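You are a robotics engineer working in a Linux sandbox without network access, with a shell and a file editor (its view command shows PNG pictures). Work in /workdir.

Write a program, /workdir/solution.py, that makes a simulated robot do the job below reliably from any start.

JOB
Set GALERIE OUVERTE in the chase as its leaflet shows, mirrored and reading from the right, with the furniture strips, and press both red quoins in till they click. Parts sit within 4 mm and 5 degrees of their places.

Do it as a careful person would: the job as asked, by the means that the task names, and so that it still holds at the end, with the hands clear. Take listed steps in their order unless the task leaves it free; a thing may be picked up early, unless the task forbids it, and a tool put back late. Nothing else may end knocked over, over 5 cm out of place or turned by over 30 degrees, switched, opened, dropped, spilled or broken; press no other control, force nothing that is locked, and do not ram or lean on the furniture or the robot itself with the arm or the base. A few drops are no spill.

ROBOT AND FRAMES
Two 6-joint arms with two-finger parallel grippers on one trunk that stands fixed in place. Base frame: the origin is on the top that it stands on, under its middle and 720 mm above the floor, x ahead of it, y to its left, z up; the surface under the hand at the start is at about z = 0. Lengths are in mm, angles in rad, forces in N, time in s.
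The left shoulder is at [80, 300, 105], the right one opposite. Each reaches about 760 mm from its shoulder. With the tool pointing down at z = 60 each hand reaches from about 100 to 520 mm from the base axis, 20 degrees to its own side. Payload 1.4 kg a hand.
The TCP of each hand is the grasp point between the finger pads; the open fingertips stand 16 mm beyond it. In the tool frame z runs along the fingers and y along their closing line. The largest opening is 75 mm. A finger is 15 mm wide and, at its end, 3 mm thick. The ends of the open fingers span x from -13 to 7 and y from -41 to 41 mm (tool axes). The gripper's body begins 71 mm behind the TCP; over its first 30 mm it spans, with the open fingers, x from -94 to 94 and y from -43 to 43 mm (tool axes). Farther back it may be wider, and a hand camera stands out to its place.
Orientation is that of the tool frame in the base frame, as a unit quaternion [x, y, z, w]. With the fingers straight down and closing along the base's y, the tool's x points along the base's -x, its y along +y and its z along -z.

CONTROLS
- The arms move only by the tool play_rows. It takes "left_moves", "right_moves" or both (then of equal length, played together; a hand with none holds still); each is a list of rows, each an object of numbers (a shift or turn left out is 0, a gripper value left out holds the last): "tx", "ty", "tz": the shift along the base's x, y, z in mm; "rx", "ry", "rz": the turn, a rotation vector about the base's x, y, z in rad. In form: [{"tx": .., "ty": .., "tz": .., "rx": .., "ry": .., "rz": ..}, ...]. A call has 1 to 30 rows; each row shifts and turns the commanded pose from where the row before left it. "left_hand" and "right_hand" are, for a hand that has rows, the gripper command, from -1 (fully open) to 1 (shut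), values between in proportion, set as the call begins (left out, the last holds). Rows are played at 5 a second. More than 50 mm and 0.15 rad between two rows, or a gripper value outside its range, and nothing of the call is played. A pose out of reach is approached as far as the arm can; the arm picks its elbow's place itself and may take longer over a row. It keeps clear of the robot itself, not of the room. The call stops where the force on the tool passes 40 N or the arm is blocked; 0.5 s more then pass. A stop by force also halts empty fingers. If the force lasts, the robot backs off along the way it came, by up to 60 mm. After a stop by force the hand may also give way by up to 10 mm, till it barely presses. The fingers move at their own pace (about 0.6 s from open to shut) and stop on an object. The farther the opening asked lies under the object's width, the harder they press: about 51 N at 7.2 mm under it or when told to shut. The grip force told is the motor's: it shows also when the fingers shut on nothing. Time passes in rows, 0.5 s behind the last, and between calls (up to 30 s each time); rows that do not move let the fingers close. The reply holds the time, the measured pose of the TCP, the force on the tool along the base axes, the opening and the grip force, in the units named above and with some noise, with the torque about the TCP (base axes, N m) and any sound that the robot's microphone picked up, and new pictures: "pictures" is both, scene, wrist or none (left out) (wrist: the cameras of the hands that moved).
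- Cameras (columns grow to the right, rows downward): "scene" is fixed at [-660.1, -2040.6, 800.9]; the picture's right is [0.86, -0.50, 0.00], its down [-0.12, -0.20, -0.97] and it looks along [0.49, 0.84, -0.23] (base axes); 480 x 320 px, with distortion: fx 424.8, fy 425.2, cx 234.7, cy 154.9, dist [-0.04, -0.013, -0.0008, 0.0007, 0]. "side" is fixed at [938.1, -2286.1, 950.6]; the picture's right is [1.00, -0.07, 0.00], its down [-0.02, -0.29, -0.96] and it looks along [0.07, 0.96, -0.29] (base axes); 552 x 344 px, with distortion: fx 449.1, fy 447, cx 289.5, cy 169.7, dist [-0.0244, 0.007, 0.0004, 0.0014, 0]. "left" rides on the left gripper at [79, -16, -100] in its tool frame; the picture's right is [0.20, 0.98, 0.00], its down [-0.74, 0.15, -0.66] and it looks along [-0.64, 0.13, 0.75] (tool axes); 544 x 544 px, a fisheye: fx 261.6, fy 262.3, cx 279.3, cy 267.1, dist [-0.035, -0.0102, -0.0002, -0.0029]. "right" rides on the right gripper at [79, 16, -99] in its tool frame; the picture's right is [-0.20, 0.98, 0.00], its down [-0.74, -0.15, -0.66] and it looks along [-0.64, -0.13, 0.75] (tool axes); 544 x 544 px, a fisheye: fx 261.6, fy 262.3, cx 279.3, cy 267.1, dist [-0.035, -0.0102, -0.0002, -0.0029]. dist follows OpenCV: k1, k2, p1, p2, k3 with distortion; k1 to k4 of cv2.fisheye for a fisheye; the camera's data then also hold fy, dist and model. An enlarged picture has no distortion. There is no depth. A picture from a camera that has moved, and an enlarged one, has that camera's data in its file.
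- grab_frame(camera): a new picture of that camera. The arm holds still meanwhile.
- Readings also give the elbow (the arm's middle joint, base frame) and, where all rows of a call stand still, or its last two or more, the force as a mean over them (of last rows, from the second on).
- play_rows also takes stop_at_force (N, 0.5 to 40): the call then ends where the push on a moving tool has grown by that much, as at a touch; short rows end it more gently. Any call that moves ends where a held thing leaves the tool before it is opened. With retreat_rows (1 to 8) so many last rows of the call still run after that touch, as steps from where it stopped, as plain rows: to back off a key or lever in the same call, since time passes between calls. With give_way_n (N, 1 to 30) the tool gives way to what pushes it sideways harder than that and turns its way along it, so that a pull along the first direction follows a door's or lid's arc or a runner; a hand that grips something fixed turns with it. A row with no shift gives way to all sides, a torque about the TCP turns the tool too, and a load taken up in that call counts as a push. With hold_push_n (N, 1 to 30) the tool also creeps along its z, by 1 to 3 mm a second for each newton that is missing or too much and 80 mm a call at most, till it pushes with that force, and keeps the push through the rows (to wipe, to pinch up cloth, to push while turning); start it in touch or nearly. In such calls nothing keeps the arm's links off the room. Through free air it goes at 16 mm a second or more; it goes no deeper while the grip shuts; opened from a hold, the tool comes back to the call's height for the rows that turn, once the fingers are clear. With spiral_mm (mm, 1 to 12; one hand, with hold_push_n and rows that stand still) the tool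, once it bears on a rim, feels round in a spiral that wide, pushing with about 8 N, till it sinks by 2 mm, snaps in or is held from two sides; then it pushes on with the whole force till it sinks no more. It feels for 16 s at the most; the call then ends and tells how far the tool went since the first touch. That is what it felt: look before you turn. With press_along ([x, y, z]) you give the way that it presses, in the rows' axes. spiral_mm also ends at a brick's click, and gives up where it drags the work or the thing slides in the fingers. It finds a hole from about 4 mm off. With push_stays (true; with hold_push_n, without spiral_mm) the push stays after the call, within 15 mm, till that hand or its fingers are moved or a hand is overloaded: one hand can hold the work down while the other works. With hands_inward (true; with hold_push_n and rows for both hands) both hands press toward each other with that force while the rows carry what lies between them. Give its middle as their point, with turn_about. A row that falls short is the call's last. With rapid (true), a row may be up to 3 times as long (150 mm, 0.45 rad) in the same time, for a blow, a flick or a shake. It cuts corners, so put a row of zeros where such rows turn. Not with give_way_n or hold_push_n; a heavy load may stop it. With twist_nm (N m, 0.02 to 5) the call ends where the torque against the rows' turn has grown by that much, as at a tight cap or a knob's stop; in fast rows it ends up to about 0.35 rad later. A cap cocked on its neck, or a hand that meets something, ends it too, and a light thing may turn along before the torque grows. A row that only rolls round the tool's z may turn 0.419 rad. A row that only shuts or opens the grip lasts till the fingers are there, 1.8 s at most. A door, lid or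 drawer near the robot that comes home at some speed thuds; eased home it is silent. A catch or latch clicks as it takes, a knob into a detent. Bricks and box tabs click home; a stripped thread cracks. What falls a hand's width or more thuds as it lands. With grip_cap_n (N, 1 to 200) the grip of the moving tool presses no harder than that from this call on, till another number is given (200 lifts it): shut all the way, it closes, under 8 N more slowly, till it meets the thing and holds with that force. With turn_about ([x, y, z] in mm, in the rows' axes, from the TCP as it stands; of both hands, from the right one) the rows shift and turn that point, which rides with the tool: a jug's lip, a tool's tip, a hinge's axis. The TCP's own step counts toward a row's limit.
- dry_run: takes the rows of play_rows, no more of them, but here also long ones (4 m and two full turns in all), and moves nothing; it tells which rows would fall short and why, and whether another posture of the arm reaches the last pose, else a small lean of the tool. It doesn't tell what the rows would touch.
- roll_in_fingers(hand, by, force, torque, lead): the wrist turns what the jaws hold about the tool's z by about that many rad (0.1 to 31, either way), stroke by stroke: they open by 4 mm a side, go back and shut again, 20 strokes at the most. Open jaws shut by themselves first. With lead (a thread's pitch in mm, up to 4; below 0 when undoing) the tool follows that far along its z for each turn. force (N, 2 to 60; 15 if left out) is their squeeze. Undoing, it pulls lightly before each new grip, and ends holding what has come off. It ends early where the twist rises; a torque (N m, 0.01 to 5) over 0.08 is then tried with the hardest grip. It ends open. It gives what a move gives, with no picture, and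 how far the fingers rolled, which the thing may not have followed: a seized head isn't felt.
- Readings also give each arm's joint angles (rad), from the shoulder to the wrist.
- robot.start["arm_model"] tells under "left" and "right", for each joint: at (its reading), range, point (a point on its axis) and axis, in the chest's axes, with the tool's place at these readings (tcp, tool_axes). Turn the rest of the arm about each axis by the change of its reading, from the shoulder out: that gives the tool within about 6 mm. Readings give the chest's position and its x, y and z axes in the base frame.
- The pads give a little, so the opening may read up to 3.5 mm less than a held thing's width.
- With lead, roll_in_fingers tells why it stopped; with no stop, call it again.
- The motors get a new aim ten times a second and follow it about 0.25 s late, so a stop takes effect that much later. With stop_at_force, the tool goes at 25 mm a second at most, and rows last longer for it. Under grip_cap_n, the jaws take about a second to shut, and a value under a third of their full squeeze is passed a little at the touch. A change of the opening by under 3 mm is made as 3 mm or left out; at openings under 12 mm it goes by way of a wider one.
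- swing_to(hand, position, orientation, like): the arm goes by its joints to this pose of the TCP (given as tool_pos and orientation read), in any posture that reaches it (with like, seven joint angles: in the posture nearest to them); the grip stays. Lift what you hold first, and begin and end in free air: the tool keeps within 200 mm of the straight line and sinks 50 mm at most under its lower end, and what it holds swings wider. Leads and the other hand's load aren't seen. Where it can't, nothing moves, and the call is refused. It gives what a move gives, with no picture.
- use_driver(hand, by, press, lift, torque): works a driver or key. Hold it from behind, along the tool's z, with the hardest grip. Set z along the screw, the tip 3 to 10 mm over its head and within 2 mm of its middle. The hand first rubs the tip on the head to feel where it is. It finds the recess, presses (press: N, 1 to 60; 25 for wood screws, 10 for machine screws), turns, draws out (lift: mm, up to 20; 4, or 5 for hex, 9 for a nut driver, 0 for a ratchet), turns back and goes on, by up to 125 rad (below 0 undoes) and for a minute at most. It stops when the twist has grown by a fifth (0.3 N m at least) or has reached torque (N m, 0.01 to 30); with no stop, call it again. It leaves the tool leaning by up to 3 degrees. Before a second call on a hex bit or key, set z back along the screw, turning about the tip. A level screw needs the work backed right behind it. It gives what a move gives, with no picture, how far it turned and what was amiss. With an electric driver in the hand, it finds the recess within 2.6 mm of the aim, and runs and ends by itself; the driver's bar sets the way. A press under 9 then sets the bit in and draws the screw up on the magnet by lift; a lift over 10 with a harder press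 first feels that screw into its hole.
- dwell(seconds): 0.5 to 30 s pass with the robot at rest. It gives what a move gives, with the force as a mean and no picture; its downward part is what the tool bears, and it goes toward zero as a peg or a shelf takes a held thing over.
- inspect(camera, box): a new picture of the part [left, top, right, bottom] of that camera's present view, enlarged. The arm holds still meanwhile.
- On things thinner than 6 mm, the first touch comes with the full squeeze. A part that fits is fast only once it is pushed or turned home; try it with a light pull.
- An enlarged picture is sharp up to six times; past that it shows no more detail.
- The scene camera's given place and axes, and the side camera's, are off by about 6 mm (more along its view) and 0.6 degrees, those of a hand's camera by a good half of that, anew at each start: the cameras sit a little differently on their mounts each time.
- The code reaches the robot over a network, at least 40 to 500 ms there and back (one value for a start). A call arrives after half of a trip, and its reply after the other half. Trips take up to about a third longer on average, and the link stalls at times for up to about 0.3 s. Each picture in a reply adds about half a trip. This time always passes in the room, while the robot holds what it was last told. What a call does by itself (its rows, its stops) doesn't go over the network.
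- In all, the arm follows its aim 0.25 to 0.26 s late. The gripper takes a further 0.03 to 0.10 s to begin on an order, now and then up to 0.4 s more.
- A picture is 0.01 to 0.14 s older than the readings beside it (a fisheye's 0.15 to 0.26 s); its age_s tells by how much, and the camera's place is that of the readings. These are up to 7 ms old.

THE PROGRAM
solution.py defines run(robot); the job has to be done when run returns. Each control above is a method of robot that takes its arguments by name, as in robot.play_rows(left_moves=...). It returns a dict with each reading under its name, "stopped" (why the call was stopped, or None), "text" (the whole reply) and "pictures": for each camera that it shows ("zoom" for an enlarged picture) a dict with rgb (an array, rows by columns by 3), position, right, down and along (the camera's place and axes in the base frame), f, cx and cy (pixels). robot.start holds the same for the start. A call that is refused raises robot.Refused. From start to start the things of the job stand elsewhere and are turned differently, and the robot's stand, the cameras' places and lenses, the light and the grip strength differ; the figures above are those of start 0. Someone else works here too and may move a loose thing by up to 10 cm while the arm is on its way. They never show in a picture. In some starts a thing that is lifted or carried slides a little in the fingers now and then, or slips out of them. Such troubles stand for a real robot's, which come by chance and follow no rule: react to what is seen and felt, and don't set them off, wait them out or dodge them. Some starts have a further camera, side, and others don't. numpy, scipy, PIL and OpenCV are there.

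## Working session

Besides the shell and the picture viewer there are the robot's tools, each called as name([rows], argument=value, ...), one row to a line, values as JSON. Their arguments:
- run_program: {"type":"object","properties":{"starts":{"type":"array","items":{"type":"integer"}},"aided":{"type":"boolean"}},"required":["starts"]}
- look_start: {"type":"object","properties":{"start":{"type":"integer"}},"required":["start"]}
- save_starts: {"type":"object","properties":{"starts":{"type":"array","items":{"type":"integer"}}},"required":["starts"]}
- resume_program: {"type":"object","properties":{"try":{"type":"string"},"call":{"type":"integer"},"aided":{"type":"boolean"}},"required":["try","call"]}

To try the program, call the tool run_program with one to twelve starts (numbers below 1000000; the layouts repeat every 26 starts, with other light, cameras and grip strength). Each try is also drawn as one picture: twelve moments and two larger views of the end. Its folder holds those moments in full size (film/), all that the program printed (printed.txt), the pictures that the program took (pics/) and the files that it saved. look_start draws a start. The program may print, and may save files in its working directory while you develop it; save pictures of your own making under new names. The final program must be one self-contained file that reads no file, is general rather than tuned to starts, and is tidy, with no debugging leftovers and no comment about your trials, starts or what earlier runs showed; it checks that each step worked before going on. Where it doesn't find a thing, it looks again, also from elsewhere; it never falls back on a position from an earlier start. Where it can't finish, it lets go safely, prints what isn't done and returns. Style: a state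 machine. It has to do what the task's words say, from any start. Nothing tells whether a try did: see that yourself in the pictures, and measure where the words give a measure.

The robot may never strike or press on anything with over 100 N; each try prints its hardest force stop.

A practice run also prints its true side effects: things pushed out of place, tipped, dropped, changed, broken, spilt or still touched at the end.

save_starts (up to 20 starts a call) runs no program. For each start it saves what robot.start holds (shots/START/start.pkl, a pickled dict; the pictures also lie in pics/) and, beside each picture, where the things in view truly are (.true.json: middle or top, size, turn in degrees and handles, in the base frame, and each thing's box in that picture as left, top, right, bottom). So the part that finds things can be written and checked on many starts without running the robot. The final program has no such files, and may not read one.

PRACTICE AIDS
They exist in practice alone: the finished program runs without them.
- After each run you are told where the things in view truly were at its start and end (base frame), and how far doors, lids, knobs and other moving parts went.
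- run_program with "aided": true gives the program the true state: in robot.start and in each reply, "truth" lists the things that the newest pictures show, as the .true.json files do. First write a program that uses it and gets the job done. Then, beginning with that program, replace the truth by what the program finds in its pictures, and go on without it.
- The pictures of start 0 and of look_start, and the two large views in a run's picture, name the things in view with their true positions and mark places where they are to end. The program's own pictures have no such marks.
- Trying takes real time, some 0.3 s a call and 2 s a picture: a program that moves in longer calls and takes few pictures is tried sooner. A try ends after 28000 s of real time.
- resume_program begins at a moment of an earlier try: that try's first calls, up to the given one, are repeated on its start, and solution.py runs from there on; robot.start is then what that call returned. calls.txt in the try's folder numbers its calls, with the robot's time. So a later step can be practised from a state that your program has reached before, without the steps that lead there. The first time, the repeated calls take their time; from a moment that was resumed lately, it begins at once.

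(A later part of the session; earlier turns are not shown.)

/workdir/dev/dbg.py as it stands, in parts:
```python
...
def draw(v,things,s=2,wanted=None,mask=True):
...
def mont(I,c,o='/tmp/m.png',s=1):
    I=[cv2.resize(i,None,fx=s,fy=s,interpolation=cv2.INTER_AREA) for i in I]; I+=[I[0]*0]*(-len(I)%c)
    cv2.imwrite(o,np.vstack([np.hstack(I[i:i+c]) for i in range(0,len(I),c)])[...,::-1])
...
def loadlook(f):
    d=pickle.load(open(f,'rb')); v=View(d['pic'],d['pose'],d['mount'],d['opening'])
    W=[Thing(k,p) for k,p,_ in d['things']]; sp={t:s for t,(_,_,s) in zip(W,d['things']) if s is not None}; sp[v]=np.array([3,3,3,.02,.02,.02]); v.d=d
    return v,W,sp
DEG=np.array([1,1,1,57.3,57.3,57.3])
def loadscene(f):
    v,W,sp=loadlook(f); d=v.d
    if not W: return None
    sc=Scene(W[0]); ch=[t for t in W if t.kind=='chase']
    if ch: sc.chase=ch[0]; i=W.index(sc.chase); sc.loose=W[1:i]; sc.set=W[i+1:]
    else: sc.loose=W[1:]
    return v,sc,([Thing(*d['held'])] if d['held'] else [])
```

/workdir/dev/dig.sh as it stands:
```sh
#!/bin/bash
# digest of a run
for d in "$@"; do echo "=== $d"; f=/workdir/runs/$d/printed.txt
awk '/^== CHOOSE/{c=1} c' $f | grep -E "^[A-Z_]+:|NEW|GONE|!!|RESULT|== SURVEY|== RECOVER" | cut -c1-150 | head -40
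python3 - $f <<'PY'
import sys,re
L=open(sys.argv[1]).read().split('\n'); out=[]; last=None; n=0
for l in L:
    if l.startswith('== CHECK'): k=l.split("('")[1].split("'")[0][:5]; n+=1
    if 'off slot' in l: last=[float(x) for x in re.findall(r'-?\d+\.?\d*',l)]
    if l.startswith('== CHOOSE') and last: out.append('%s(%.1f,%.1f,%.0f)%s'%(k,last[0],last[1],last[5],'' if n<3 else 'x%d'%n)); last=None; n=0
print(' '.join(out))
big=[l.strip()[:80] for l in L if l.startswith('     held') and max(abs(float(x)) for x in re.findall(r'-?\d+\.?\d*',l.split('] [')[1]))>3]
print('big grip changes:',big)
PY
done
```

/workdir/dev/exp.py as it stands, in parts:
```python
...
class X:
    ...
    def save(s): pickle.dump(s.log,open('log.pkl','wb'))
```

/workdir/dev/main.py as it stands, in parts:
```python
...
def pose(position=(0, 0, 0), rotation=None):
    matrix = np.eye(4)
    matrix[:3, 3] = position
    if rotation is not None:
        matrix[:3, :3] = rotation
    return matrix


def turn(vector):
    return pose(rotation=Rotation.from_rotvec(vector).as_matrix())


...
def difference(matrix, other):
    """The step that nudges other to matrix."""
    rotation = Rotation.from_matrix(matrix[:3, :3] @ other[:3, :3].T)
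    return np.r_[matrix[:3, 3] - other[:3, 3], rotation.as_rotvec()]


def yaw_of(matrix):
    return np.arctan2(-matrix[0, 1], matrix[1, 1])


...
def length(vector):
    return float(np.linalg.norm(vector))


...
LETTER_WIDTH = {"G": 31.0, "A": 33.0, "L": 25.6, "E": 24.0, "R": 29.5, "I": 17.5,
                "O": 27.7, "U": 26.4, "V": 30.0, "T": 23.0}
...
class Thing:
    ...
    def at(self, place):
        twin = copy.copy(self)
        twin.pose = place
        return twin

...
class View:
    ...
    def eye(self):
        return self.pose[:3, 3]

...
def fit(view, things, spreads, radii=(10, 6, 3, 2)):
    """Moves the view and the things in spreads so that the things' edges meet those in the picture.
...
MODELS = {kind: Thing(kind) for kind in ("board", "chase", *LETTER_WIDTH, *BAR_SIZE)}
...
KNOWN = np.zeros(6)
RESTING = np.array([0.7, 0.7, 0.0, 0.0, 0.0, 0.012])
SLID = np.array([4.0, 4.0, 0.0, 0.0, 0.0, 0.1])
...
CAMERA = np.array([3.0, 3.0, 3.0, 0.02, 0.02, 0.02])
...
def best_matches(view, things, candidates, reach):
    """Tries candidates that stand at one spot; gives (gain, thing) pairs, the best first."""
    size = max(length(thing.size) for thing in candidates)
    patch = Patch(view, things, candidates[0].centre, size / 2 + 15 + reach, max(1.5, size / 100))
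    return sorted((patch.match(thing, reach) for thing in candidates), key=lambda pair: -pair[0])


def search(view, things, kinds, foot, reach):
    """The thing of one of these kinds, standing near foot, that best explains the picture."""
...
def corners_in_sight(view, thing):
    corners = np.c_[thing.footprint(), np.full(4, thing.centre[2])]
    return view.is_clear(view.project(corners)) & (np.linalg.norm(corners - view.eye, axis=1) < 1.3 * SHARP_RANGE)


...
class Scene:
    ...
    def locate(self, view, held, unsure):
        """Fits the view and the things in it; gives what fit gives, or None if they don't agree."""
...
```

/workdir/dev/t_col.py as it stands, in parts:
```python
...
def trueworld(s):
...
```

run_program(starts=[21,3,4,5])

```text
start 21: the program ran to its end; ended at 1071 s after 659 calls; force stops 0; side effects: none; picture: runs/018_start21/film.png
truly, at the start (base frame, mm): iron chase middle [282.0, -156.0, 20.0], turned -90.0 degrees; letter g block middle [221.0, -385.0, 24.0], turned -93.0 degrees; letter a block middle [305.0, 209.0, 24.0], turned -90.0 degrees; letter l block middle [301.0, -386.0, 24.0], turned -87.0 degrees; letter e block middle [381.0, -386.0, 24.0], turned -91.0 degrees; letter r block middle [225.0, 210.0, 24.0], turned -88.0 degrees; letter i block middle [221.0, -445.0, 24.0], turned -92.0 degrees; letter e block middle [385.0, 274.0, 24.0], turned -89.0 degrees; long furniture strip middle [419.0, 53.0, 20.0], turned -90.0 degrees; letter o block middle [301.0, -326.0, 24.0], turned -92.0 degrees; letter u block middle [385.0, 209.0, 24.0], turned -89.0 degrees; letter v block middle [225.0, 275.0, 24.0], turned -93.0 degrees; letter e block middle [305.0, 274.0, 24.0], turned -90.0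 degrees; letter r block middle [381.0, -326.0, 24.0], turned -87.0 degrees; letter t block middle [221.0, -325.0, 24.0], turned -91.0 degrees; letter e block middle [301.0, -446.0, 24.0], turned -88.0 degrees
truly, at the end (base frame, mm): iron chase middle [283.0, -156.0, 20.0], turned -90.0 degrees; letter g block middle [330.0, -226.0, 27.0], turned -90.0 degrees; letter a block middle [331.0, -194.0, 27.0], turned -90.0 degrees; letter l block middle [331.0, -165.0, 27.0], turned -90.0 degrees; letter e block middle [331.0, -140.0, 27.0], turned -90.0 degrees; letter r block middle [272.0, -118.0, 27.0], turned -90.0 degrees; letter i block middle [331.0, -90.0, 27.0], turned -90.0 degrees; letter e block middle [272.0, -69.0, 27.0], turned -90.0 degrees; long furniture strip middle [242.0, -148.0, 23.0], turned -90.0 degrees; letter o block middle [271.0, -227.0, 27.0], turned -90.0 degrees; letter u block middle [271.0, -200.0, 27.0], turned -90.0 degrees; letter v block middle [271.0, -172.0, 27.0], turned -90.0 degrees; letter e block middle [272.0, -145.0, 27.0], turned -90.0 degrees; letter r block middle [331.0, -113.0, 27.0], turned -90.0 degrees; letter t block middle [272.0, -92.0, 27.0], turned -90.0 degrees; letter e block middle [331.0, -68.0, 27.0], turned -90.0 degrees
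 -0.1 -0.3 -0.1] aim-rd [ 0.2 -1.9 -2.7] F [-4.1  1.6 -1.2] w 72.0
  look c620 n 218 1.00 innov [-0.1  0.1  0.2 -0.2  0.2 -0.1] 0.1s low: []
     unsure quoin [121.24   1.     1.  ] [ 0.1  0.6  0.  -0.  -0.  -0.2]
    creep  c622(2) r err [-0.5 -0.1 -0.3  0.  -0.1 -0.1] aim-rd [ 0.4 -1.  -2.3] F [ 3.9 -0.7  2. ] w 72.0
== SET c623 t1015 ('quoin', 18)
    travel c625(2) r err [-1.7 -1.1  0.7 -0.1  0.2  0.1] aim-rd [ 1.5  1.  -0.6] F [-0.7 -1.6 -1.3] w 49.2
  look c626 n 1440 0.88 innov [ 0.2  0.5 -0.2  0.1 -0.2  0.1] 0.3s low: []
     held quoin [95.    0.75  0.55] [-1.  -0.1  0.   0.2  0.1 -0.3]
    creep  c627(1) r err [-0.5  0.1  0.1 -0.2 -0.5  0.1] aim-rd [ 0.4 -0.1 -0.1] F [-1.5  0.  -0.2] w 49.2
    creep  c629(2) r err [ 0.4  0.2 -0.7  0.1 -0.2  0.1] aim-rd [-0.2  0.3 -2.1] F [-0.6  0.   0.4] w 49.2
    creep  c630(1) r err [-3.  -0.7  0.7 -0.3  0.3  0.1] aim-rd [ 3.   0.7 -0.7] F [-2.3 -1.8 -0.3] w 49.2
    creep  c632(2) r err [-2.3  0.1  3.   0.   0.6 -0.1] aim-rd [ 5.1 -0.2 -6.4] F [1.7 2.  3.9] w 49.2
== CHECK c634 t1033 ('quoin', 18)
  look c635 n 1484 0.85 innov [-0.1  0.7 -0.   0.  -0.   0.1] 0.3s low: []
     unsure quoin [91.  1.  1.] [-1.8 -0.1  0.  -0.  -0.  -0.1]
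   off slot [-1.9  0.1  2.2  0.  -0.  -0.3]
== CHOOSE c635 t1033 
== PRESS c635 t1033 
    travel c637(2) r err [ 1.2  2.3  1.2  0.2 -0.2 -0.3] aim-rd [-1. -2. -1.] F [ 1.4  0.7 -0.4] w 0.0
  look c638 n 1310 0.73 innov [0.5 0.5 0.5 0.1 0.2 0.1] 2.3s low: ['chase 375 0.56', 'E 63 0.35', 'R 30 0.32']
    creep  c640(2) r err [-0.1  0.3 -1.3  0.1 -0.1 -0.2] aim-rd [ 0.5 -0.9 -2. ] F [0.6 1.2 0.8] w 0.0
   !! call 643 heard: snap
    travel c646(2) r err [ 0.5 -0.2 -1.3 -0.2 -0.1 -0.3] aim-rd [-0.4  0.1  1.1] F [ 0.7  0.  -2. ] w 0.0
== PRESS c646 t1052 ('quoin', 17)
    travel c647(1) r err [ 0.1 -1.7  2.1 -0.3 -0.2  0. ] aim-rd [-0.1  1.5 -1.9] F [-1.4 -1.9 -0.6] w 0.0
  look c648 n 1777 0.82 innov [ 0.3 -0.1  0.3 -0.   0.1 -0. ] 2.3s low: ['quoin 83 0.45']
    creep  c650(2) r err [-0.3 -0.7 -0.6  0.1  0.  -0.2] aim-rd [-0.7  0.5 -2.9] F [ 0.3 -1.6  0.3] w 0.0
   !! call 654 heard: snap
    travel c657(2) r err [ 0.6 -0.1 -1.3 -0.1 -0.  -0.2] aim-rd [-0.5  0.1  1.1] F [-0.6  0.4 -0.6] w 0.0
== PRESS c657 t1068 ('quoin', 18)
== FINISH c657 t1068 
    travel c658(1) r err [ 0.4 -0.3  1.6  0.  -0.2 -0.2] aim-rd [-0.4  0.3 -1.4] F [-2.2  0.6 -2.4] w 75.0
    travel c659(1) l err [-0.2  0.8 -0.2 -0.2  0.3  0. ] aim-rd [ 0.2 -0.7  0.1] F [-2.2  0.  -1.5] w 75.0
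RESULT all done t 1071

start 3: the program ran to its end; ended at 90 s after 46 calls; force stops 0; side effects: none; picture: runs/018_start3/film.png
truly, at the start (base frame, mm): iron chase middle [278.0, -143.0, 20.0], turned -90.0 degrees; letter g block middle [219.0, -373.0, 24.0], turned -93.0 degrees; letter a block middle [296.0, 222.0, 24.0], turned -90.0 degrees; letter l block middle [299.0, -373.0, 24.0], turned -87.0 degrees; letter e block middle [379.0, -372.0, 24.0], turned -91.0 degrees; letter r block middle [216.0, 222.0, 24.0], turned -88.0 degrees; letter i block middle [219.0, -433.0, 24.0], turned -92.0 degrees; letter e block middle [376.0, 288.0, 24.0], turned -89.0 degrees; long furniture strip middle [412.0, 68.0, 20.0], turned -90.0 degrees; letter o block middle [299.0, -313.0, 24.0], turned -92.0 degrees; letter u block middle [376.0, 223.0, 24.0], turned -89.0 degrees; letter v block middle [216.0, 287.0, 24.0], turned -93.0 degrees; letter e block middle [296.0, 287.0, 24.0], turned -90.0 degrees; letter r block middle [379.0, -312.0, 24.0], turned -87.0 degrees; letter t block middle [219.0, -313.0, 24.0], turned -91.0 degrees; letter e block middle [299.0, -433.0, 24.0], turned -88.0 degrees
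truly, at the end (base frame, mm): iron chase middle [278.0, -143.0, 20.0], turned -90.0 degrees; letter g block middle [219.0, -373.0, 24.0], turned -93.0 degrees; letter a block middle [296.0, 222.0, 24.0], turned -90.0 degrees; letter l block middle [299.0, -373.0, 24.0], turned -87.0 degrees; letter e block middle [379.0, -372.0, 24.0], turned -91.0 degrees; letter r block middle [216.0, 222.0, 24.0], turned -88.0 degrees; letter i block middle [219.0, -433.0, 24.0], turned -92.0 degrees; letter e block middle [376.0, 288.0, 24.0], turned -89.0 degrees; long furniture strip middle [412.0, 68.0, 20.0], turned -90.0 degrees; letter o block middle [299.0, -313.0, 24.0], turned -92.0 degrees; letter u block middle [376.0, 223.0, 24.0], turned -89.0 degrees; letter v block middle [216.0, 287.0, 24.0], turned -93.0 degrees; letter e block middle [296.0, 287.0, 24.0], turned -90.0 degrees; letter r block middle [379.0, -312.0, 24.0], turned -87.0 degrees; letter t block middle [219.0, -313.0, 24.0], turned -91.0 degrees; letter e block middle [299.0, -433.0, 24.0], turned -88.0 degrees
-0.2 -0.   0.2] aim-rd [-0.2  0.1 -0.1] F [-1.2  0.9 -0.1] w 74.9
RECOVER: the picture doesn't show the things that it should
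== RECOVER c28 t71 
    travel c29(1) l err [ 0.   0.   0.1 -0.2 -0.   0.2] aim-rd [-0.1  0.1 -0.1] F [-0.2  0.5  0.3] w 74.9
RECOVER: the picture doesn't show the things that it should
== RECOVER c30 t73 
    travel c31(1) l err [ 0.   0.   0.1 -0.2 -0.   0.2] aim-rd [-0.1  0.1 -0.1] F [-0.1 -0.1 -1.1] w 74.9
RECOVER: the picture doesn't show the things that it should
== RECOVER c32 t75 
    travel c33(1) l err [ 0.   0.   0.1 -0.2 -0.   0.2] aim-rd [-0.1  0.1 -0.1] F [-0.7  0.6 -0.9] w 74.9
RECOVER: the picture doesn't show the things that it should
== RECOVER c34 t76 
    travel c35(1) l err [ 0.   0.   0.1 -0.2 -0.   0.2] aim-rd [-0.1  0.1 -0.1] F [-1.3  1.   0.5] w 74.9
RECOVER: the picture doesn't show the things that it should
== RECOVER c36 t78 
    travel c37(1) l err [-0.1  0.7  0.2 -0.1 -0.  -0.1] aim-rd [ 0.1 -0.6 -0.2] F [-0.3  0.3  0.4] w 74.9
RECOVER: the picture doesn't show the things that it should
== RECOVER c38 t80 
    travel c39(1) l err [ 0.   0.   0.2 -0.2 -0.   0.2] aim-rd [-0.1  0.  -0.2] F [ 0.5  0.1 -0.2] w 74.9
RECOVER: the picture doesn't show the things that it should
== RECOVER c40 t82 
    travel c41(1) l err [-0.8 -0.4  0.2  0.2  0.2 -0.5] aim-rd [ 0.6  0.5 -0.2] F [-7.   2.3 -2.5] w 74.9
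RECOVER: the picture doesn't show the things that it should
== RECOVER c42 t84 
    travel c43(1) l err [ 0.4  0.8  0.4  0.1  0.1 -0. ] aim-rd [-0.3 -0.6 -0.4] F [0.6 0.2 0. ] w 74.9
RECOVER: the picture doesn't show the things that it should
== FINISH c44 t86 
    travel c45(1) r err [-0.6  0.7 -1.1  0.3  0.1  0.1] aim-rd [ 0.3 -0.5  1.1] F [6.8 1.2 2.1] w 74.9
    travel c46(1) l err [ 1.9 -1.6 -1.1 -0.1  0.  -0.1] aim-rd [-1.8  1.3  0.9] F [1.9 0.  0.1] w 74.9
RESULT ['the short strip (part 1) is not set', 'the G (part 2) is not set', 'the A (part 3) is not set', 'the L (part 4) is not set', 'the E (part 5) is not set', 'the R (part 6) is not set', 'the I (part 7) is not set', 'the E (part 8) is not set', 'the long strip (part 9) is not set', 'the O (part 10) is not set', 'the U (part 11) is not set', 'the V (part 12) is not set', 'the E (part 13) is not set', 'the R (part 14) is not set', 'the T (part 15) is not set', 'the E (part 16) is not set', 'the long strip (part 17) is not set', 'the quoin (part 18) is not set', 'the quoin (part 19) is not set', 'a quoin has not clicked', 'a quoin has not clicked'] t 90

start 4: the program ran to its end; ended at 786 s after 536 calls; force stops 0; side effects: none; picture: runs/018_start4/film.png
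truly, at the start (base frame, mm): iron chase middle [281.0, -136.0, 20.0], turned -90.0 degrees; letter g block middle [220.0, -365.0, 24.0], turned -93.0 degrees; letter a block middle [303.0, 229.0, 24.0], turned -90.0 degrees; letter l block middle [300.0, -366.0, 24.0], turned -87.0 degrees; letter e block middle [380.0, -366.0, 24.0], turned -91.0 degrees; letter r block middle [223.0, 230.0, 24.0], turned -88.0 degrees; letter i block middle [220.0, -425.0, 24.0], turned -92.0 degrees; letter e block middle [383.0, 294.0, 24.0], turned -89.0 degrees; long furniture strip middle [417.0, 74.0, 20.0], turned -90.0 degrees; letter o block middle [300.0, -306.0, 24.0], turned -92.0 degrees; letter u block middle [383.0, 229.0, 24.0], turned -89.0 degrees; letter v block middle [223.0, 295.0, 24.0], turned -93.0 degrees; letter e block middle [303.0, 294.0, 24.0], turned -90.0 degrees; letter r block middle [380.0, -306.0, 24.0], turned -87.0 degrees; letter t block middle [220.0, -305.0, 24.0], turned -91.0 degrees; letter e block middle [300.0, -426.0, 24.0], turned -88.0 degrees
truly, at the end (base frame, mm): iron chase middle [281.0, -136.0, 20.0], turned -90.0 degrees; letter g block middle [329.0, -206.0, 27.0], turned -90.0 degrees; letter a block middle [329.0, -174.0, 27.0], turned -90.0 degrees; letter l block middle [329.0, -144.0, 27.0], turned -90.0 degrees; letter e block middle [329.0, -119.0, 27.0], turned -90.0 degrees; letter r block middle [270.0, -98.0, 27.0], turned -90.0 degrees; letter i block middle [330.0, -68.0, 27.0], turned -90.0 degrees; letter e block middle [271.0, -48.0, 27.0], turned -90.0 degrees; long furniture strip middle [235.0, -128.0, 25.0], turned -90.0 degrees; letter o block middle [270.0, -207.0, 27.0], turned -90.0 degrees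; letter u block middle [270.0, -180.0, 27.0], turned -90.0 degrees; letter v block middle [270.0, -152.0, 27.0], turned -90.0 degrees; letter e block middle [270.0, -125.0, 27.0], turned -90.0 degrees; letter r block middle [330.0, -92.0, 27.0], turned -90.0 degrees; letter t block middle [270.0, -72.0, 27.0], turned -90.0 degrees; letter e block middle [330.0, -47.0, 27.0], turned -90.0 degrees
 0.  -0.1]
    creep  c505(4) l err [ 0.3  0.4 -3.4  0.2  0.2 -0.1] aim-rd [-0.8 -0.7  1.9] F [-0.2 -0.1 -1.5] w 39.3
== PUT_ASIDE c506 t742 ('long strip', 16)
    travel c508(2) l err [ 1.   1.2 -2.2  0.2  0.2 -0.1] aim-rd [-0.9 -1.   1.9] F [ 7.1 -5.6  1. ] w 15.8
  look c509 n 1185 0.87 innov [0.4 2.1 0.1 0.1 0.2 0.1] 0.4s low: []
     held long strip [113.01   0.99   0.99] [-0.   0.4 -0.9 -2.7  0.5 -0.2]
    creep  c512(3) l err [ 0.   1.2  1.4  0.  -0.3 -0.1] aim-rd [-1.7 -2.4 -7.3] F [ 3.3 -3.4  5.1] w 15.8
== CHOOSE c514 t753 
   route right long strip [364.  33.] toolyaw 135 open 39.00000000000004 chase 0.0s
== PICK c514 t753 ('long strip', 16)
    travel c516(2) l err [ 1.8 -1.6  0.2 -0.2 -0.1  0.1] aim-rd [-1.6  1.4 -0.2] F [ 1.9 -1.8  0.2] w 20.8
    travel c517(1) r err [ 1.9 -0.9  3.8  0.5 -0.4 -0.3] aim-rd [-1.7  0.9 -3.4] F [-2.6 -3.4  0.4] w 38.9
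  look c518 n 1019 0.92 innov [ 1.  -0.  -0.   0.1  0.1 -0.1] 0.3s low: []
     unsure long strip [207.56   1.     1.  ] [-0.6 -2.   0.  -0.   0.  -0.4]
    creep  c520(2) r err [-0.3 -0.8 -1.1  0.1  0.1 -0. ] aim-rd [ 0.3  2.9 -0.3] F [2.6 1.9 0.4] w 38.9
== SET c521 t764 ('long strip', 16)
    travel c523(2) r err [-2.  -0.1 -0.2 -0.2  0.3  0.7] aim-rd [1.8 0.  0.2] F [-2.3 -4.8 -2.2] w 15.8
  look c524 n 1475 0.90 innov [ 0.1 -0.7  0.2 -0.1 -0.1  0.3] 0.4s low: []
     held long strip [141.05   0.63   0.61] [-0.2 -0.4  0.9  0.4 -0.5 -0.2]
    creep  c525(1) r err [-0.7 -1.1  0.4 -0.5  0.3 -0. ] aim-rd [ 0.7  1.1 -0.3] F [ 0.4  1.6 -0.3] w 15.8
    creep  c527(2) r err [ 0.1 -0.6  0.7 -0.1 -0.1 -0.1] aim-rd [-0.7  1.5 -3.9] F [-0.5  0.3  0.7] w 15.8
    creep  c528(1) r err [ 0.2  3.6  0.9  0.5 -0.2  0. ] aim-rd [-0.2 -3.6 -1. ] F [ 0.1  2.7 -0.3] w 15.8
    creep  c530(2) r err [ 1.5  2.2  3.7  0.5 -0.4  0.3] aim-rd [-3.4 -4.4 -9.3] F [-1.1 -1.2  4.7] w 15.8
== CHECK c532 t780 ('long strip', 16)
  look c533 n 1462 0.84 innov [-0.6  0.6 -0.3  0.1  0.  -0.1] 0.4s low: ['long strip 150 0.37']
     unsure long strip [150.53   0.37   0.35] [0. 0. 0. 0. 0. 0.]
== CHOOSE c533 t780 
== FINISH c533 t780 ('long strip', 16)
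    travel c535(2) r err [ 1.7  0.9  1.5  0.3 -0.6  0. ] aim-rd [-1.5 -0.8 -1.3] F [-0.9 -0.1 -1.5] w 74.9
    travel c536(1) l err [ 0.3 -0.3  0.   0.  -0.  -0.1] aim-rd [-0.3  0.3  0. ] F [-0.4  0.1 -1.7] w 74.9
RESULT ['the long strip (part 17) is not set', 'the quoin (part 18) is not set', 'the quoin (part 19) is not set', 'a quoin has not clicked', 'a quoin has not clicked'] t 786

start 5: the program ran to its end; ended at 893 s after 592 calls; force stops 0; side effects: none; picture: runs/018_start5/film.png
truly, at the start (base frame, mm): iron chase middle [292.0, -121.0, 20.0], turned -88.0 degrees; letter g block middle [239.0, -352.0, 24.0], turned -91.0 degrees; letter a block middle [300.0, 245.0, 24.0], turned -88.0 degrees; letter l block middle [319.0, -350.0, 24.0], turned -85.0 degrees; letter e block middle [399.0, -347.0, 24.0], turned -89.0 degrees; letter r block middle [220.0, 242.0, 24.0], turned -86.0 degrees; letter i block middle [241.0, -412.0, 24.0], turned -90.0 degrees; letter e block middle [378.0, 312.0, 24.0], turned -87.0 degrees; long furniture strip middle [420.0, 94.0, 20.0], turned -88.0 degrees; letter o block middle [317.0, -290.0, 24.0], turned -90.0 degrees; letter u block middle [380.0, 247.0, 24.0], turned -87.0 degrees; letter v block middle [218.0, 307.0, 24.0], turned -91.0 degrees; letter e block middle [298.0, 310.0, 24.0], turned -88.0 degrees; letter r block middle [397.0, -287.0, 24.0], turned -85.0 degrees; letter t block middle [237.0, -292.0, 24.0], turned -89.0 degrees; letter e block middle [321.0, -410.0, 24.0], turned -86.0 degrees
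truly, at the end (base frame, mm): iron chase middle [292.0, -121.0, 20.0], turned -88.0 degrees; letter g block middle [342.0, -189.0, 27.0], turned -88.0 degrees; letter a block middle [341.0, -157.0, 27.0], turned -88.0 degrees; letter l block middle [340.0, -127.0, 27.0], turned -88.0 degrees; letter e block middle [340.0, -103.0, 27.0], turned -88.0 degrees; letter r block middle [280.0, -83.0, 27.0], turned -88.0 degrees; letter i block middle [338.0, -52.0, 27.0], turned -88.0 degrees; letter e block middle [278.0, -33.0, 27.0], turned -88.0 degrees; long furniture strip middle [251.0, -114.0, 23.0], turned -88.0 degrees; letter o block middle [283.0, -192.0, 27.0], turned -88.0 degrees; letter u block middle [282.0, -165.0, 27.0], turned -88.0 degrees; letter v block middle [281.0, -137.0, 27.0], turned -88.0 degrees; letter e block middle [281.0, -110.0, 27.0], turned -88.0 degrees; letter r block middle [339.0, -76.0, 27.0], turned -88.0 degrees; letter t block middle [279.0, -57.0, 27.0], turned -88.0 degrees; letter e block middle [337.0, -31.0, 27.0], turned -88.0 degrees
  -0.6  0.   0.  -0.2 -0.1] 2.9s low: ['long strip 175 0.59']
     held quoin [94.    0.74  0.66] [-1.  -0.   0.3  0.1  1.1 -0.1]
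    creep  c565(1) r err [-0.   0.1  0.5 -0.2 -0.4 -0.3] aim-rd [-0.1  0.  -0.4] F [-0.9  0.1 -1. ] w 49.1
    creep  c567(2) r err [-1.   0.1 -1.1 -0.2  0.3  0.3] aim-rd [ 0.9  0.8 -1.4] F [-4.6 -2.6 -1.4] w 49.1
    creep  c568(1) r err [-3.8 -1.2  0.  -0.2  0.4 -0.1] aim-rd [3.9 1.1 0. ] F [-6.4 -3.9 -3.7] w 49.1
    creep  c569(1) r err [-2.6  0.1  2.9  0.   0.9 -0. ] aim-rd [ 2.6 -0.1 -2.8] F [ 0.7 -0.2  1.3] w 49.1
== CHECK c571 t863 ('quoin', 17)
  look c572 n 1634 0.90 innov [ 0.1  0.5 -0.1  0.1 -0.1  0.1] 0.4s low: []
     unsure quoin [91.    0.98  0.91] [-1.  -0.1  0.   0.  -0.   0.1]
   off slot [-1.6  0.4  2.2  0.  -0.  -0.1]
== CHOOSE c572 t863 
   route right quoin [ 469. -362.] toolyaw 4 open 72.0 chase 0.0s
== PICK c572 t863 ('quoin', 18)
    travel c574(2) r err [ 1.2  1.1  0.9 -0.2 -0.9 -0.1] aim-rd [-1.2 -0.9 -0.8] F [-4.4  1.6 -2.3] w 72.1
  look c575 n 210 1.00 innov [ 0.8  0.6 -0.1 -0.   0.  -0. ] 0.1s low: []
     unsure quoin [122.03   1.     1.  ] [-0.   0.6  0.  -0.  -0.  -0.1]
    creep  c576(1) r err [-1.   0.4  1.5 -0.1  0.1 -0.1] aim-rd [ 1.  -0.4 -1.5] F [ 2.   0.  -0.2] w 72.1
== SET c577 t871 ('quoin', 18)
    travel c579(2) r err [-1.9 -1.9 -0.4 -0.1  0.3 -0.1] aim-rd [1.8 1.7 0.4] F [-0.4 -1.7 -1.9] w 49.1
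  look c580 n 1431 0.90 innov [ 0.6  0.1  0.5 -0.  -0.  -0.1] 0.4s low: []
     held quoin [97.    0.75  0.64] [-1.8 -0.1  0.4  0.   0.6  0.1]
    creep  c581(1) r err [-0.5 -1.  -0.5 -0.  -0.3 -0.4] aim-rd [0.4 1.  0.6] F [-4.  -4.  -1.8] w 49.1
    creep  c583(2) r err [-0.3 -0.5 -0.7 -0.5  0.2 -0.1] aim-rd [ 0.8  1.8 -0.7] F [-1.9 -2.  -1.7] w 49.1
    creep  c584(1) r err [-2.7 -1.2 -0.1 -0.3  0.2 -0.2] aim-rd [2.8 1.2 0.2] F [-2.9 -0.2 -1.5] w 49.1
    creep  c586(2) r err [-2.  -1.6  4.6 -0.2  0.5 -0.1] aim-rd [ 4.1  3.3 -9.1] F [2.2 1.7 6.9] w 49.1
== CHECK c588 t888 ('quoin', 18)
  look c589 n 1497 0.88 innov [-0.7  1.4 -0.7  0.1 -0.   0.3] 0.4s low: []
     unsure quoin [95.    0.88  0.58] [-0.4 -1.   0.  -0.  -0.   1.5]
== CHOOSE c589 t888 
== FINISH c589 t888 ('quoin', 18)
    travel c591(2) r err [-1.   0.   0.1 -0.2 -0.  -0.4] aim-rd [ 0.9 -0.1 -0. ] F [ 0.7  0.8 -4.3] w 75.0
    travel c592(1) l err [-0.6 -1.2 -1.7 -0.1  0.2  0.1] aim-rd [0.5 1.  1.5] F [ 5.5 -1.4  1.1] w 75.0
RESULT ['the quoin (part 19) is not set', 'a quoin has not clicked', 'a quoin has not clicked'] t 893
```

```bash
cd /workdir/dev && ./dig.sh 018_start21 018_start4 018_start5; sed -n 1,42p ../runs/018_start3/printed.txt | cut -c1-140 | grep -v NEW
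```

```text
=== 018_start21
== SURVEY c24 t76 ('short strip', 0)
     NEW quoin [ 441. -327.   12.] -1
     NEW R [218. 211.  12.] 1
     NEW short strip [462. 172.  12.] -1
PICK: what was taken for an upright A reads otherwise
== RECOVER c99 t193 ('A', 2)
== SURVEY c101 t195 ('A', 2)
     NEW A [298. 210.  12.] -1
     GONE V [299. 210.  12.] [110.25   0.47   0.3 ]
PICK: what was taken for an upright A reads otherwise
== RECOVER c115 t221 ('A', 2)
== SURVEY c117 t224 ('A', 2)
     NEW A [299. 210.  11.] -1
     GONE V [298. 209.  12.] [109.19   0.5    0.33]
     GONE chase [ 272. -154.   12.] [46.    0.39  0.32]
     GONE short strip [ 281. -247.   15.] [0. 0. 0.]
     GONE G [ 320. -224.   15.] [0. 0. 0.]
     GONE A [ 321. -192.   15.] [0. 0. 0.]
     GONE L [ 321. -163.   15.] [0. 0. 0.]
     GONE E [ 321. -138.   15.] [0. 0. 0.]
     GONE R [ 322. -111.   15.] [0. 0. 0.]
     GONE I [322. -87.  15.] [0. 0. 0.]
     GONE E [322. -66.  15.] [0. 0. 0.]
     GONE long strip [ 291. -146.   15.] [0. 0. 0.]
     GONE O [ 260. -225.   15.] [0. 0. 0.]
     GONE U [ 261. -198.   15.] [0. 0. 0.]
     GONE V [ 261. -170.   15.] [0. 0. 0.]
     GONE E [ 262. -143.   15.] [0. 0. 0.]
     GONE R [ 262. -116.   15.] [0. 0. 0.]
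     GONE T [262. -89.  15.] [0. 0. 0.]
     GONE E [263. -66.  15.] [0. 0. 0.]
== SURVEY c565 t912 ('long strip', 16)
     NEW chase [ 273. -153.   12.] -1
     NEW short strip [ 281. -246.   15.] -91
     NEW G [ 320. -223.   15.] -1
     NEW A [ 321. -191.   15.] -1
     NEW L [ 321. -162.   15.] -1
     NEW E [ 322. -137.   15.] -1
     NEW R [ 322. -111.   15.] -1
     NEW I [323. -87.  15.] -1
short(0.2,0.2,0) G(0.2,-0.0,-0) A(0.1,1.0,-0) L(0.2,0.7,1) E(0.2,0.7,1) R(0.1,0.6,0) I(0.2,1.2,-0) E(0.1,1.4,0) long (0.4,0.8,0) O(0.5,0.4,-0) U(0.3,0.8,-0) V(0.4,2.0,-0) E(0.3,0.9,0) R(0.2,0.6,0) T(0.4,0.8,0)x3 E(0.2,0.6,-0) long (-0.7,1.2,0) quoin(-2.1,0.4,-0) quoin(-1.9,0.1,-0)
big grip changes: ['held short strip [94.23  0.94  0.87] [-1.3 -1.1  4.4 -0.3  0.3 -0. ]', 'held T [74.12  0.78  0.46] [-0.8 -0.2  1.4 -0.1  3.2  0.1]']
=== 018_start4
     NEW quoin [ 455. -306.   12.] 0
     GONE R [217. 226.  12.] [56.    0.39  0.23]
== SURVEY c388 t574 ('R', 13)
     NEW R [217. 226.  12.] 2
RESULT ['the long strip (part 17) is not set', 'the quoin (part 18) is not set', 'the quoin (part 19) is not set', 'a quoin has not clicked', 'a quoin
short(-0.9,0.3,0) G(0.3,0.3,-0) A(0.3,1.2,0) L(0.3,0.6,0) E(0.3,0.6,0) R(0.2,0.7,0) I(0.3,0.8,1) E(0.2,1.6,0) long (-0.1,0.7,0) O(0.3,0.4,-0) U(0.4,0.5,0) V(0.3,1.9,0) E(0.3,1.6,1) R(0.3,0.7,0) T(0.2,1.1,-0) E(0.2,1.1,0)
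big grip changes: []
=== 018_start5
     GONE R [192. 246.  11.] [39.37  0.54  0.28]
     NEW R [192. 242.  10.] 7
     GONE R [192. 241.  10.] [38.75  0.22  0.07]
== SURVEY c388 t588 ('R', 13)
     NEW R [192. 245.  13.] 6
RESULT ['the quoin (part 19) is not set', 'a quoin has not clicked', 'a quoin has not clicked'] t 893
short(-0.3,0.8,-0) G(0.5,0.2,-0) A(0.4,1.1,0) L(0.3,0.7,1) E(0.3,0.5,1) R(0.3,0.4,-0) I(0.3,0.9,-0) E(0.3,0.8,-0) long (-0.7,1.2,-0) O(0.6,0.5,-0) U(0.5,1.0,-0) V(0.4,1.5,-0) E(0.2,1.4,0) R(0.4,0.8,-0) T(0.3,0.8,-0) E(0.2,1.5,0) long (-1.4,0.8,-0)x3 quoin(-1.6,0.4,-0)
big grip changes: []
== FIND_BOARD c0 t0 
    travel c1(1) r err [ 0.3 -0.4 -1.5 -0.2  0.1 -0.4] aim-rd [-0.2  0.3  1. ] F [2.  0.6 0.6] w 74.9
    travel c3(1) r err [-1.8  1.6 -0.6  0.2  0.2  0.1] aim-rd [ 1.4 -1.2  0.5] F [-1.4  1.1 -0.7] w 74.9
    travel c5(1) l err [-0.9 -0.5 -0.9 -0.2  0.5  0.1] aim-rd [0.6 0.4 0.6] F [ 3.1 -0.7  1.4] w 74.9
== SURVEY c6 t7 
    travel c7(1) l err [ 2.8 -0.   2.  -0.4 -1.1  0.3] aim-rd [-2.4 -0.2 -1.4] F [0.1 1.1 0.5] w 74.9
    travel c8(1) r err [ 0.9 -0.9 -0.2 -0.1 -0.2 -0.1] aim-rd [-0.9  0.7  0.2] F [-3.6  1.3 -3.7] w 74.9
  look c9 n 129 0.74 innov [ 2.   2.8 -0.2  0.3 -1.1 -0.2] 20.5s low: []
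    travel c10(1) r err [-0.9 -0.1  0.5  0.  -0.2  0.2] aim-rd [ 0.7  0.3 -0.4] F [-1.6 -0.8 -0.4] w 74.9
  look c11 n 590 0.89 innov [-0.8 -5.7 -3.7 -0.2  0.5 -0.5] 6.4s low: []
    travel c12(1) r err [-0.9 -0.7 -1.4 -0.1  0.2  0.2] aim-rd [0.3 0.8 1.3] F [-0.8 -0.7 -0.9] w 74.9
  look c13 n 1025 0.91 innov [ 4.6  0.8  1.2  0.5 -0.2  0.1] 6.3s low: []
     GONE long strip [ 435. -198.    8.] [222.91   0.76   0.11]
    travel c14(1) r err [ 1.4  0.3 -0.2  0.2 -0.1  0.3] aim-rd [-1.7 -0.6  0.2] F [1.9 1.  0.5] w 74.9
  look c15 n 1456 0.91 innov [ 1.8  2.1  0.3  0.3 -0.5 -0.2] 3.5s low: ['board 132 0.58']
    travel c16(1) r err [ 1.1  1.4  0.9  0.4  0.1 -0.1] aim-rd [-1.  -1.3 -0.8] F [0.9 1.1 1.1] w 74.9
    travel c17(1) l err [-0.4  0.3 -0.2 -0.2 -0.2 -0.4] aim-rd [ 0.3 -0.1  0.1] F [-2.6  0.8 -1.4] w 74.9
SURVEY: the picture doesn't show the things that it should
== RECOVER c18 t61 
    travel c19(1) l err [-0.2 -0.1  0.  -0.3 -0.2  0.2] aim-rd [ 0.   0.1 -0. ] F [-2.   1.4 -1.2] w 74.9
RECOVER: the picture doesn't show the things that it should
== RECOVER c20 t63 
    travel c21(1) l err [-0.2  0.4  0.   0.  -0.2 -0.1] aim-rd [ 0.2 -0.3 -0. ] F [0.3 0.3 0.5] w 74.9
RECOVER: the picture doesn't show the things that it should
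== RECOVER c22 t65 
    travel c23(1) l err [ 0.   0.4  0.3 -0.3 -0.1  0.1] aim-rd [-0.1 -0.3 -0.3] F [-1.1 -0.4 -0.1] w 74.9
RECOVER: the picture doesn't show the things that it should
== RECOVER c24 t67 
    travel c25(1) l err [-0.2  0.1  0.1 -0.2 -0.   0.2] aim-rd [ 0.1 -0.  -0.1] F [-0.2  0.3  0. ] w 74.9
```

```bash
cd /workdir/runs && python3 - <<'EOF'
from PIL import Image
import glob
fs=['018_start4/v533.jpg','018_start5/v589.jpg']
M=Image.new('RGB',(1700,850))
for k,f in enumerate(fs):
    i=Image.open(f).convert('RGB')
    M.paste(i.resize((850,850),Image.LANCZOS),(850*(k%2),850*(k//2)))
M.save('/tmp/m.png'); print(fs)
EOF
```

```text
['018_start4/v533.jpg', '018_start5/v589.jpg']
```

View /tmp/m.png

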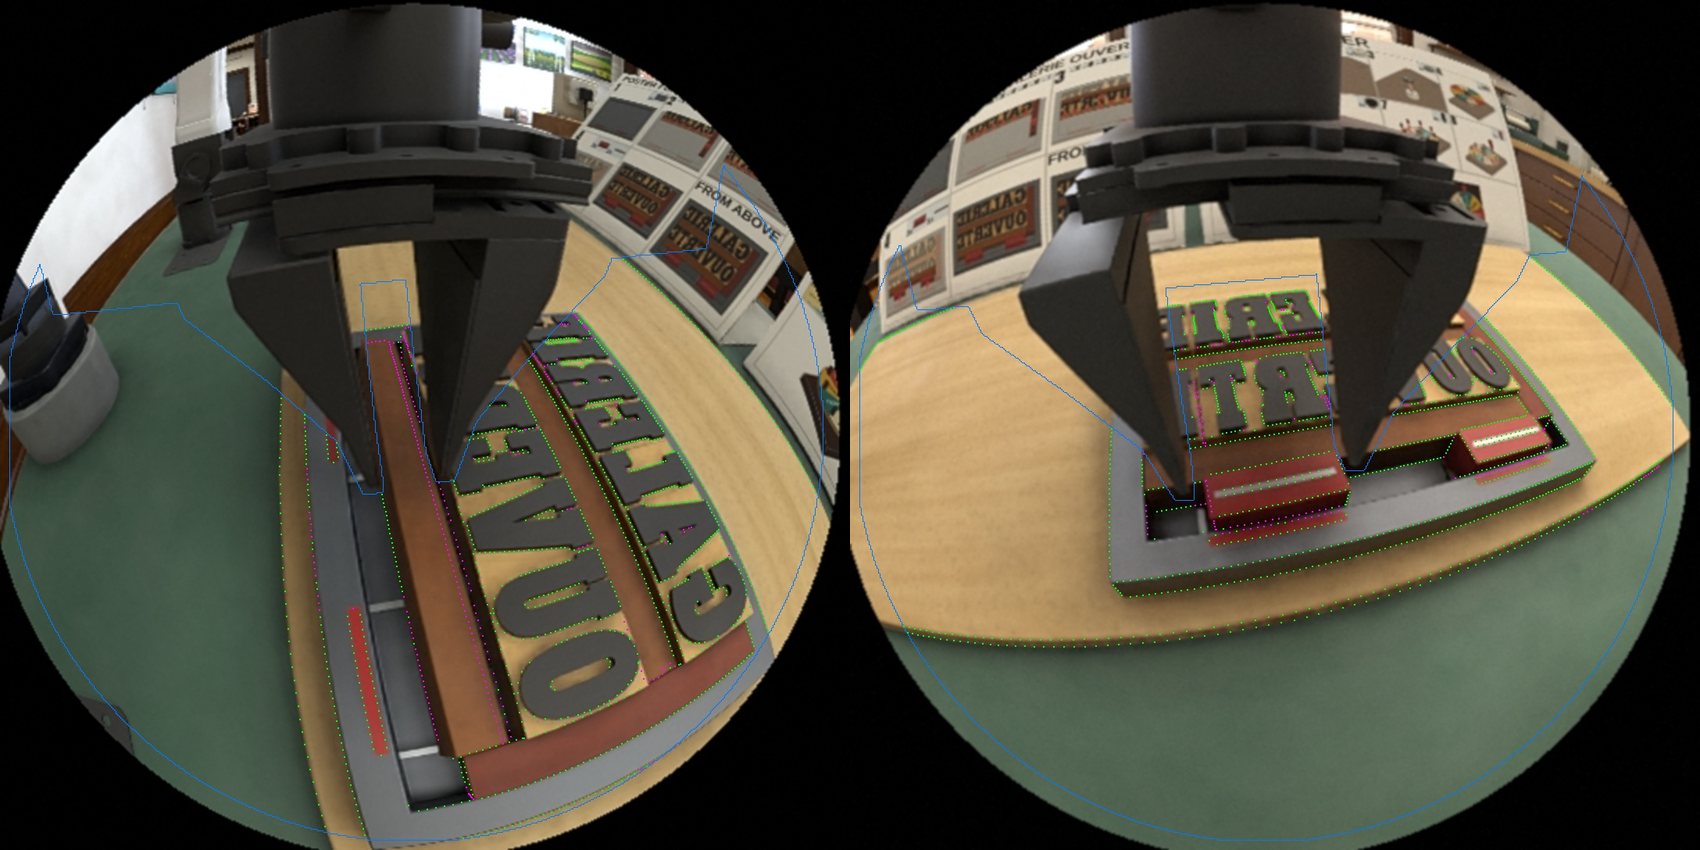

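```bash
cd /workdir/dev && cat > t_c.py <<'EOF'
from dbg import *
from t_col import trueworld
I=[]; W=trueworld(3)
for c in (2,4,6):
    v,_,_=loadlook('../runs/018_start3/l%03d.pkl'%c); C=v.pose
    g,b=search(v,[],['board'],(*v.eye[:2],0),450); print(g,b.pose[:2,3],np.degrees(yaw_of(b.pose)))
    q=fit(v,[b],{v:np.array([0,0,8,.07,.07,0]),b:5*SLID},(30,20,12,8,5,3,2)); print(q[b],b.pose[:2,3],np.degrees(yaw_of(b.pose)),corners_in_sight(v,b),difference(v.pose,C)*DEG)
    I.append(draw(v,[b],1))
    v.pose=C; sp={t:RESTING*2 for t in W}; sp[v]=5*CAMERA; fit(v,W,sp,(40,30,24,18,12,7,4,2)); print('   true',difference(v.pose,C)*DEG)
v,sc,_=loadscene('../runs/018_start3/l018.pkl'); I.append(draw(v,sc.things,1))
mont(I,4,s=0.85)
EOF
python3 t_c.py; grep -A12 -E "c(585|586|588|589) " ../runs/018_start5/printed.txt | head -5; ls ../runs/018_start5/film
```

```text
35616.21 [ -18.69 -163.29] 37.50000000000006
Found(sight=np.float64(74.64061144172354), share=np.float64(0.09378272584845217), both_ways=np.float64(0.07181129581688954)) [ -12.3  -160.51] 31.642214568647738 [False  True False False] [-0.    0.   -0.34 -1.03  2.38  0.  ]
   true [-7.31 -1.43 -2.85  0.31 -4.03 -0.27]
72450.46 [315.29 -67.2 ] 5.088887490341627e-14
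Found(sight=np.float64(105.62382789357557), share=np.float64(1.0), both_ways=np.float64(1.0)) [314.04 -72.08] 1.620549743971751 [False  True False False] [ 0.    0.   -0.03 -1.19 -1.18  0.  ]
   true [-8.65 -4.27 -3.46 -0.25 -4.21 -0.3 ]
236682.39 [418.69 -73.21] 5.250000000000057
Found(sight=np.float64(132.4427995056241), share=np.float64(0.6013665007253186), both_ways=np.float64(0.3699873547733221)) [430.16 -61.62] 1.8882606409962035 [False False  True  True] [-0.   -0.    1.96  3.23 -3.01  0.  ]
   true [ 3.2  -5.31  5.07  3.23  4.39 -1.6 ]
== CHECK c588 t888 ('quoin', 18)
  look c589 n 1497 0.88 innov [-0.7  1.4 -0.7  0.1 -0.   0.3] 0.4s low: []
     unsure quoin [95.    0.88  0.58] [-0.4 -1.   0.  -0.  -0.   1.5]
== CHOOSE c589 t888 
== FINISH c589 t888 ('quoin', 18)
00_0s.png
01_65s.png
02_91s.png
03_134s.png
04_167s.png
05_232s.png
06_291s.png
07_403s.png
08_500s.png
09_685s.png
10_803s.png
11_893s.png
```

View /tmp/m.png

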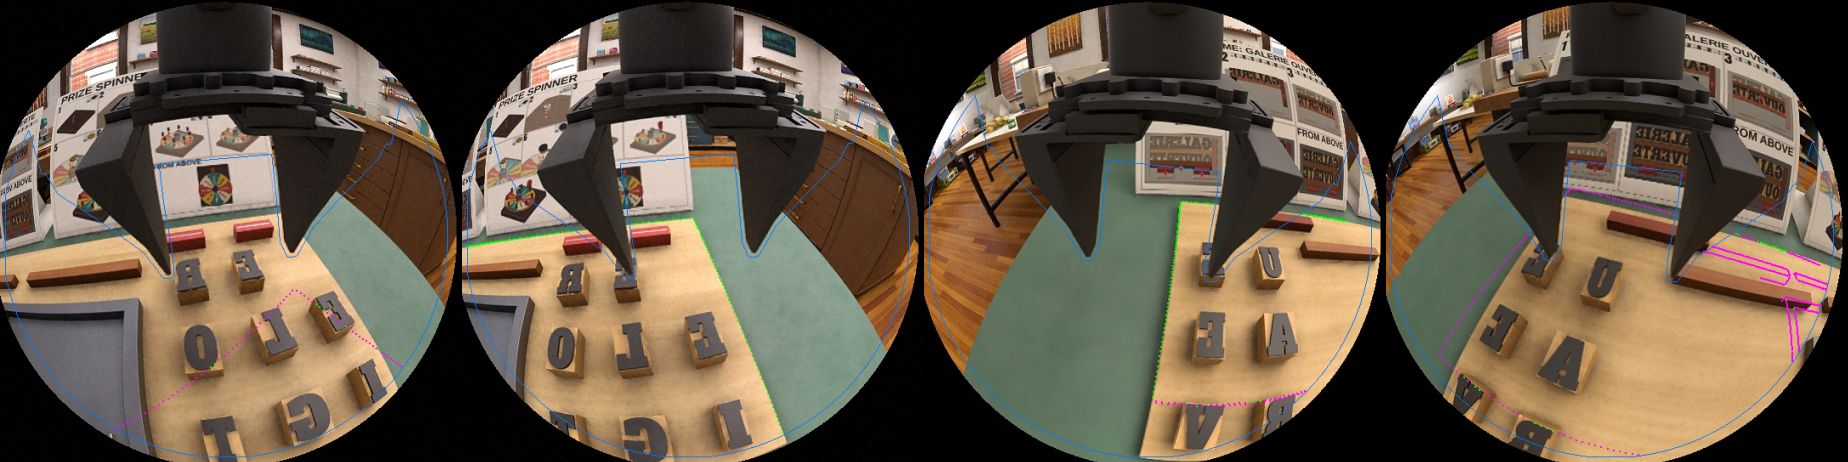

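```bash
cd /workdir/dev && cat > t_id.py <<'EOF'
from dbg import *
import glob,re
from multiprocessing import Pool
cv2.setNumThreads(1)
def one(a):
    run,c,kind,xy=a
    v,sc,held=loadscene('../runs/%s/l%03d.pkl'%(run,c))
    part=min(sc.loose,key=lambda t:length(t.pose[:2,3]-xy)); q=sc.locate(v,[],{part:SLID})
    others=[t for t in sc.things if t is not part]; out=[]
    for k in LETTER_WIDTH:
        for fl in((0,) if k in'OI' else(0,np.pi)):
            t=MODELS[k].at(part.pose@turn((0,0,fl))); g,t=best_matches(v,others,[t],4.5)[0]
            f=fit(v,others+[t],{v:KNOWN,t:SLID},(5,3,2))[t]; out.append((k+("'" if fl else ''),g,f.share,f.sight*f.share))
    me=[o for o in out if o[0]==kind][0]; rest=[o for o in out if o[0]!=kind]
    return run[-2:],c,kind,[(me[i],max(rest,key=lambda o:o[i])[0],max(o[i] for o in rest)) for i in(1,2,3)]
jobs=[]
for run in('016_start0','018_start21','018_start4','018_start5','017_start1','017_start2'):
    T=open('../runs/%s/printed.txt'%run).read()
    for m in re.finditer(r'route \w+ ([A-Z]) \[\s*(\S+)\s+(\S+?)\s*\].*?look c(\d+)',T,re.S): jobs.append((run,int(m[4]),m[1],np.array([float(m[2]),float(m[3])])))
R=Pool(2).map(one,jobs); print(len(R))
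for i,name in enumerate(('gain','share','hits')):
    print(name,['%s:%d %s/%s %.2f'%(r[0],r[1],r[2],r[3][i][1],r[3][i][2]/r[3][i][0]) for r in sorted(R,key=lambda r:-r[3][i][2]/r[3][i][0])[:10]])
print('true share min',sorted(round(r[3][1][0],2) for r in R)[:8],'false share max',sorted(round(r[3][1][2],2) for r in R)[-8:])
EOF
OMP_NUM_THREADS=1 OPENBLAS_NUM_THREADS=1 python3 t_id.py
```

```text
100
gain ["21:115 A/V' 1.02", "21:99 A/V' 1.01", "t2:110 A/V' 1.00", "t5:93 A/V' 0.98", "21:131 A/V' 0.98", '21:447 R/E 0.97', "t1:98 A/V' 0.97", "t2:96 A/V' 0.95", "t5:80 A/V' 0.94", "21:210 R/R' 0.94"]
share ['t1:121 L/I 0.96', 't0:134 L/I 0.94', '21:461 R/I 0.93', '21:166 L/I 0.93', 't4:120 L/I 0.91', 't4:476 E/I 0.88', 't1:144 E/I 0.88', '21:426 E/I 0.88', 't1:227 E/I 0.88', 't0:392 E/I 0.88']
hits ['t1:205 I/L 1.07', 't0:201 I/L 1.06', "t1:190 I/E' 1.05", "21:234 I/L' 1.05", 't2:211 I/L 1.03', 't5:185 I/L 1.02', 't4:189 I/L 0.99', '21:247 I/L 0.98', 't4:295 U/E 0.89', '21:353 U/E 0.88']
true share min [np.float64(0.57), np.float64(0.63), np.float64(0.63), np.float64(0.67), np.float64(0.69), np.float64(0.69), np.float64(0.75), np.float64(0.76)] false share max [np.float64(0.84), np.float64(0.84), np.float64(0.84), np.float64(0.85), np.float64(0.85), np.float64(0.91), np.float64(0.92), np.float64(0.93)]
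```

```bash
cd /workdir/dev && sed -i "s/g,f.share,f.sight\*f.share))/g,g*f.share,g*(0.5+f.share)))/; s/('gain','share','hits')/('gain','g*share','g*(.5+share)')/; /true share min/d" t_id.py && OMP_NUM_THREADS=1 OPENBLAS_NUM_THREADS=1 python3 t_id.py
```

```text
100
gain ["21:115 A/V' 1.02", "21:99 A/V' 1.01", "t2:110 A/V' 1.00", "t5:93 A/V' 0.98", "21:131 A/V' 0.98", '21:447 R/E 0.97', "t1:98 A/V' 0.97", "t2:96 A/V' 0.95", "t5:80 A/V' 0.94", "21:210 R/R' 0.94"]
g*share ['t0:134 L/I 0.80', 't1:121 L/I 0.79', '21:166 L/I 0.78', 't4:120 L/I 0.76', "t5:93 A/V' 0.74", "t1:98 A/V' 0.74", 't4:476 E/I 0.73', 't4:368 E/I 0.72', 't0:392 E/I 0.72', "t2:188 R/R' 0.72"]
g*(.5+share) ["t5:93 A/V' 0.83", "t1:98 A/V' 0.82", 't0:134 L/I 0.82', 't1:121 L/I 0.80', '21:166 L/I 0.80', "t2:188 R/R' 0.80", "21:210 R/R' 0.79", 't4:120 L/I 0.79', "t5:401 R/R' 0.78", "t0:415 R/R' 0.78"]
```

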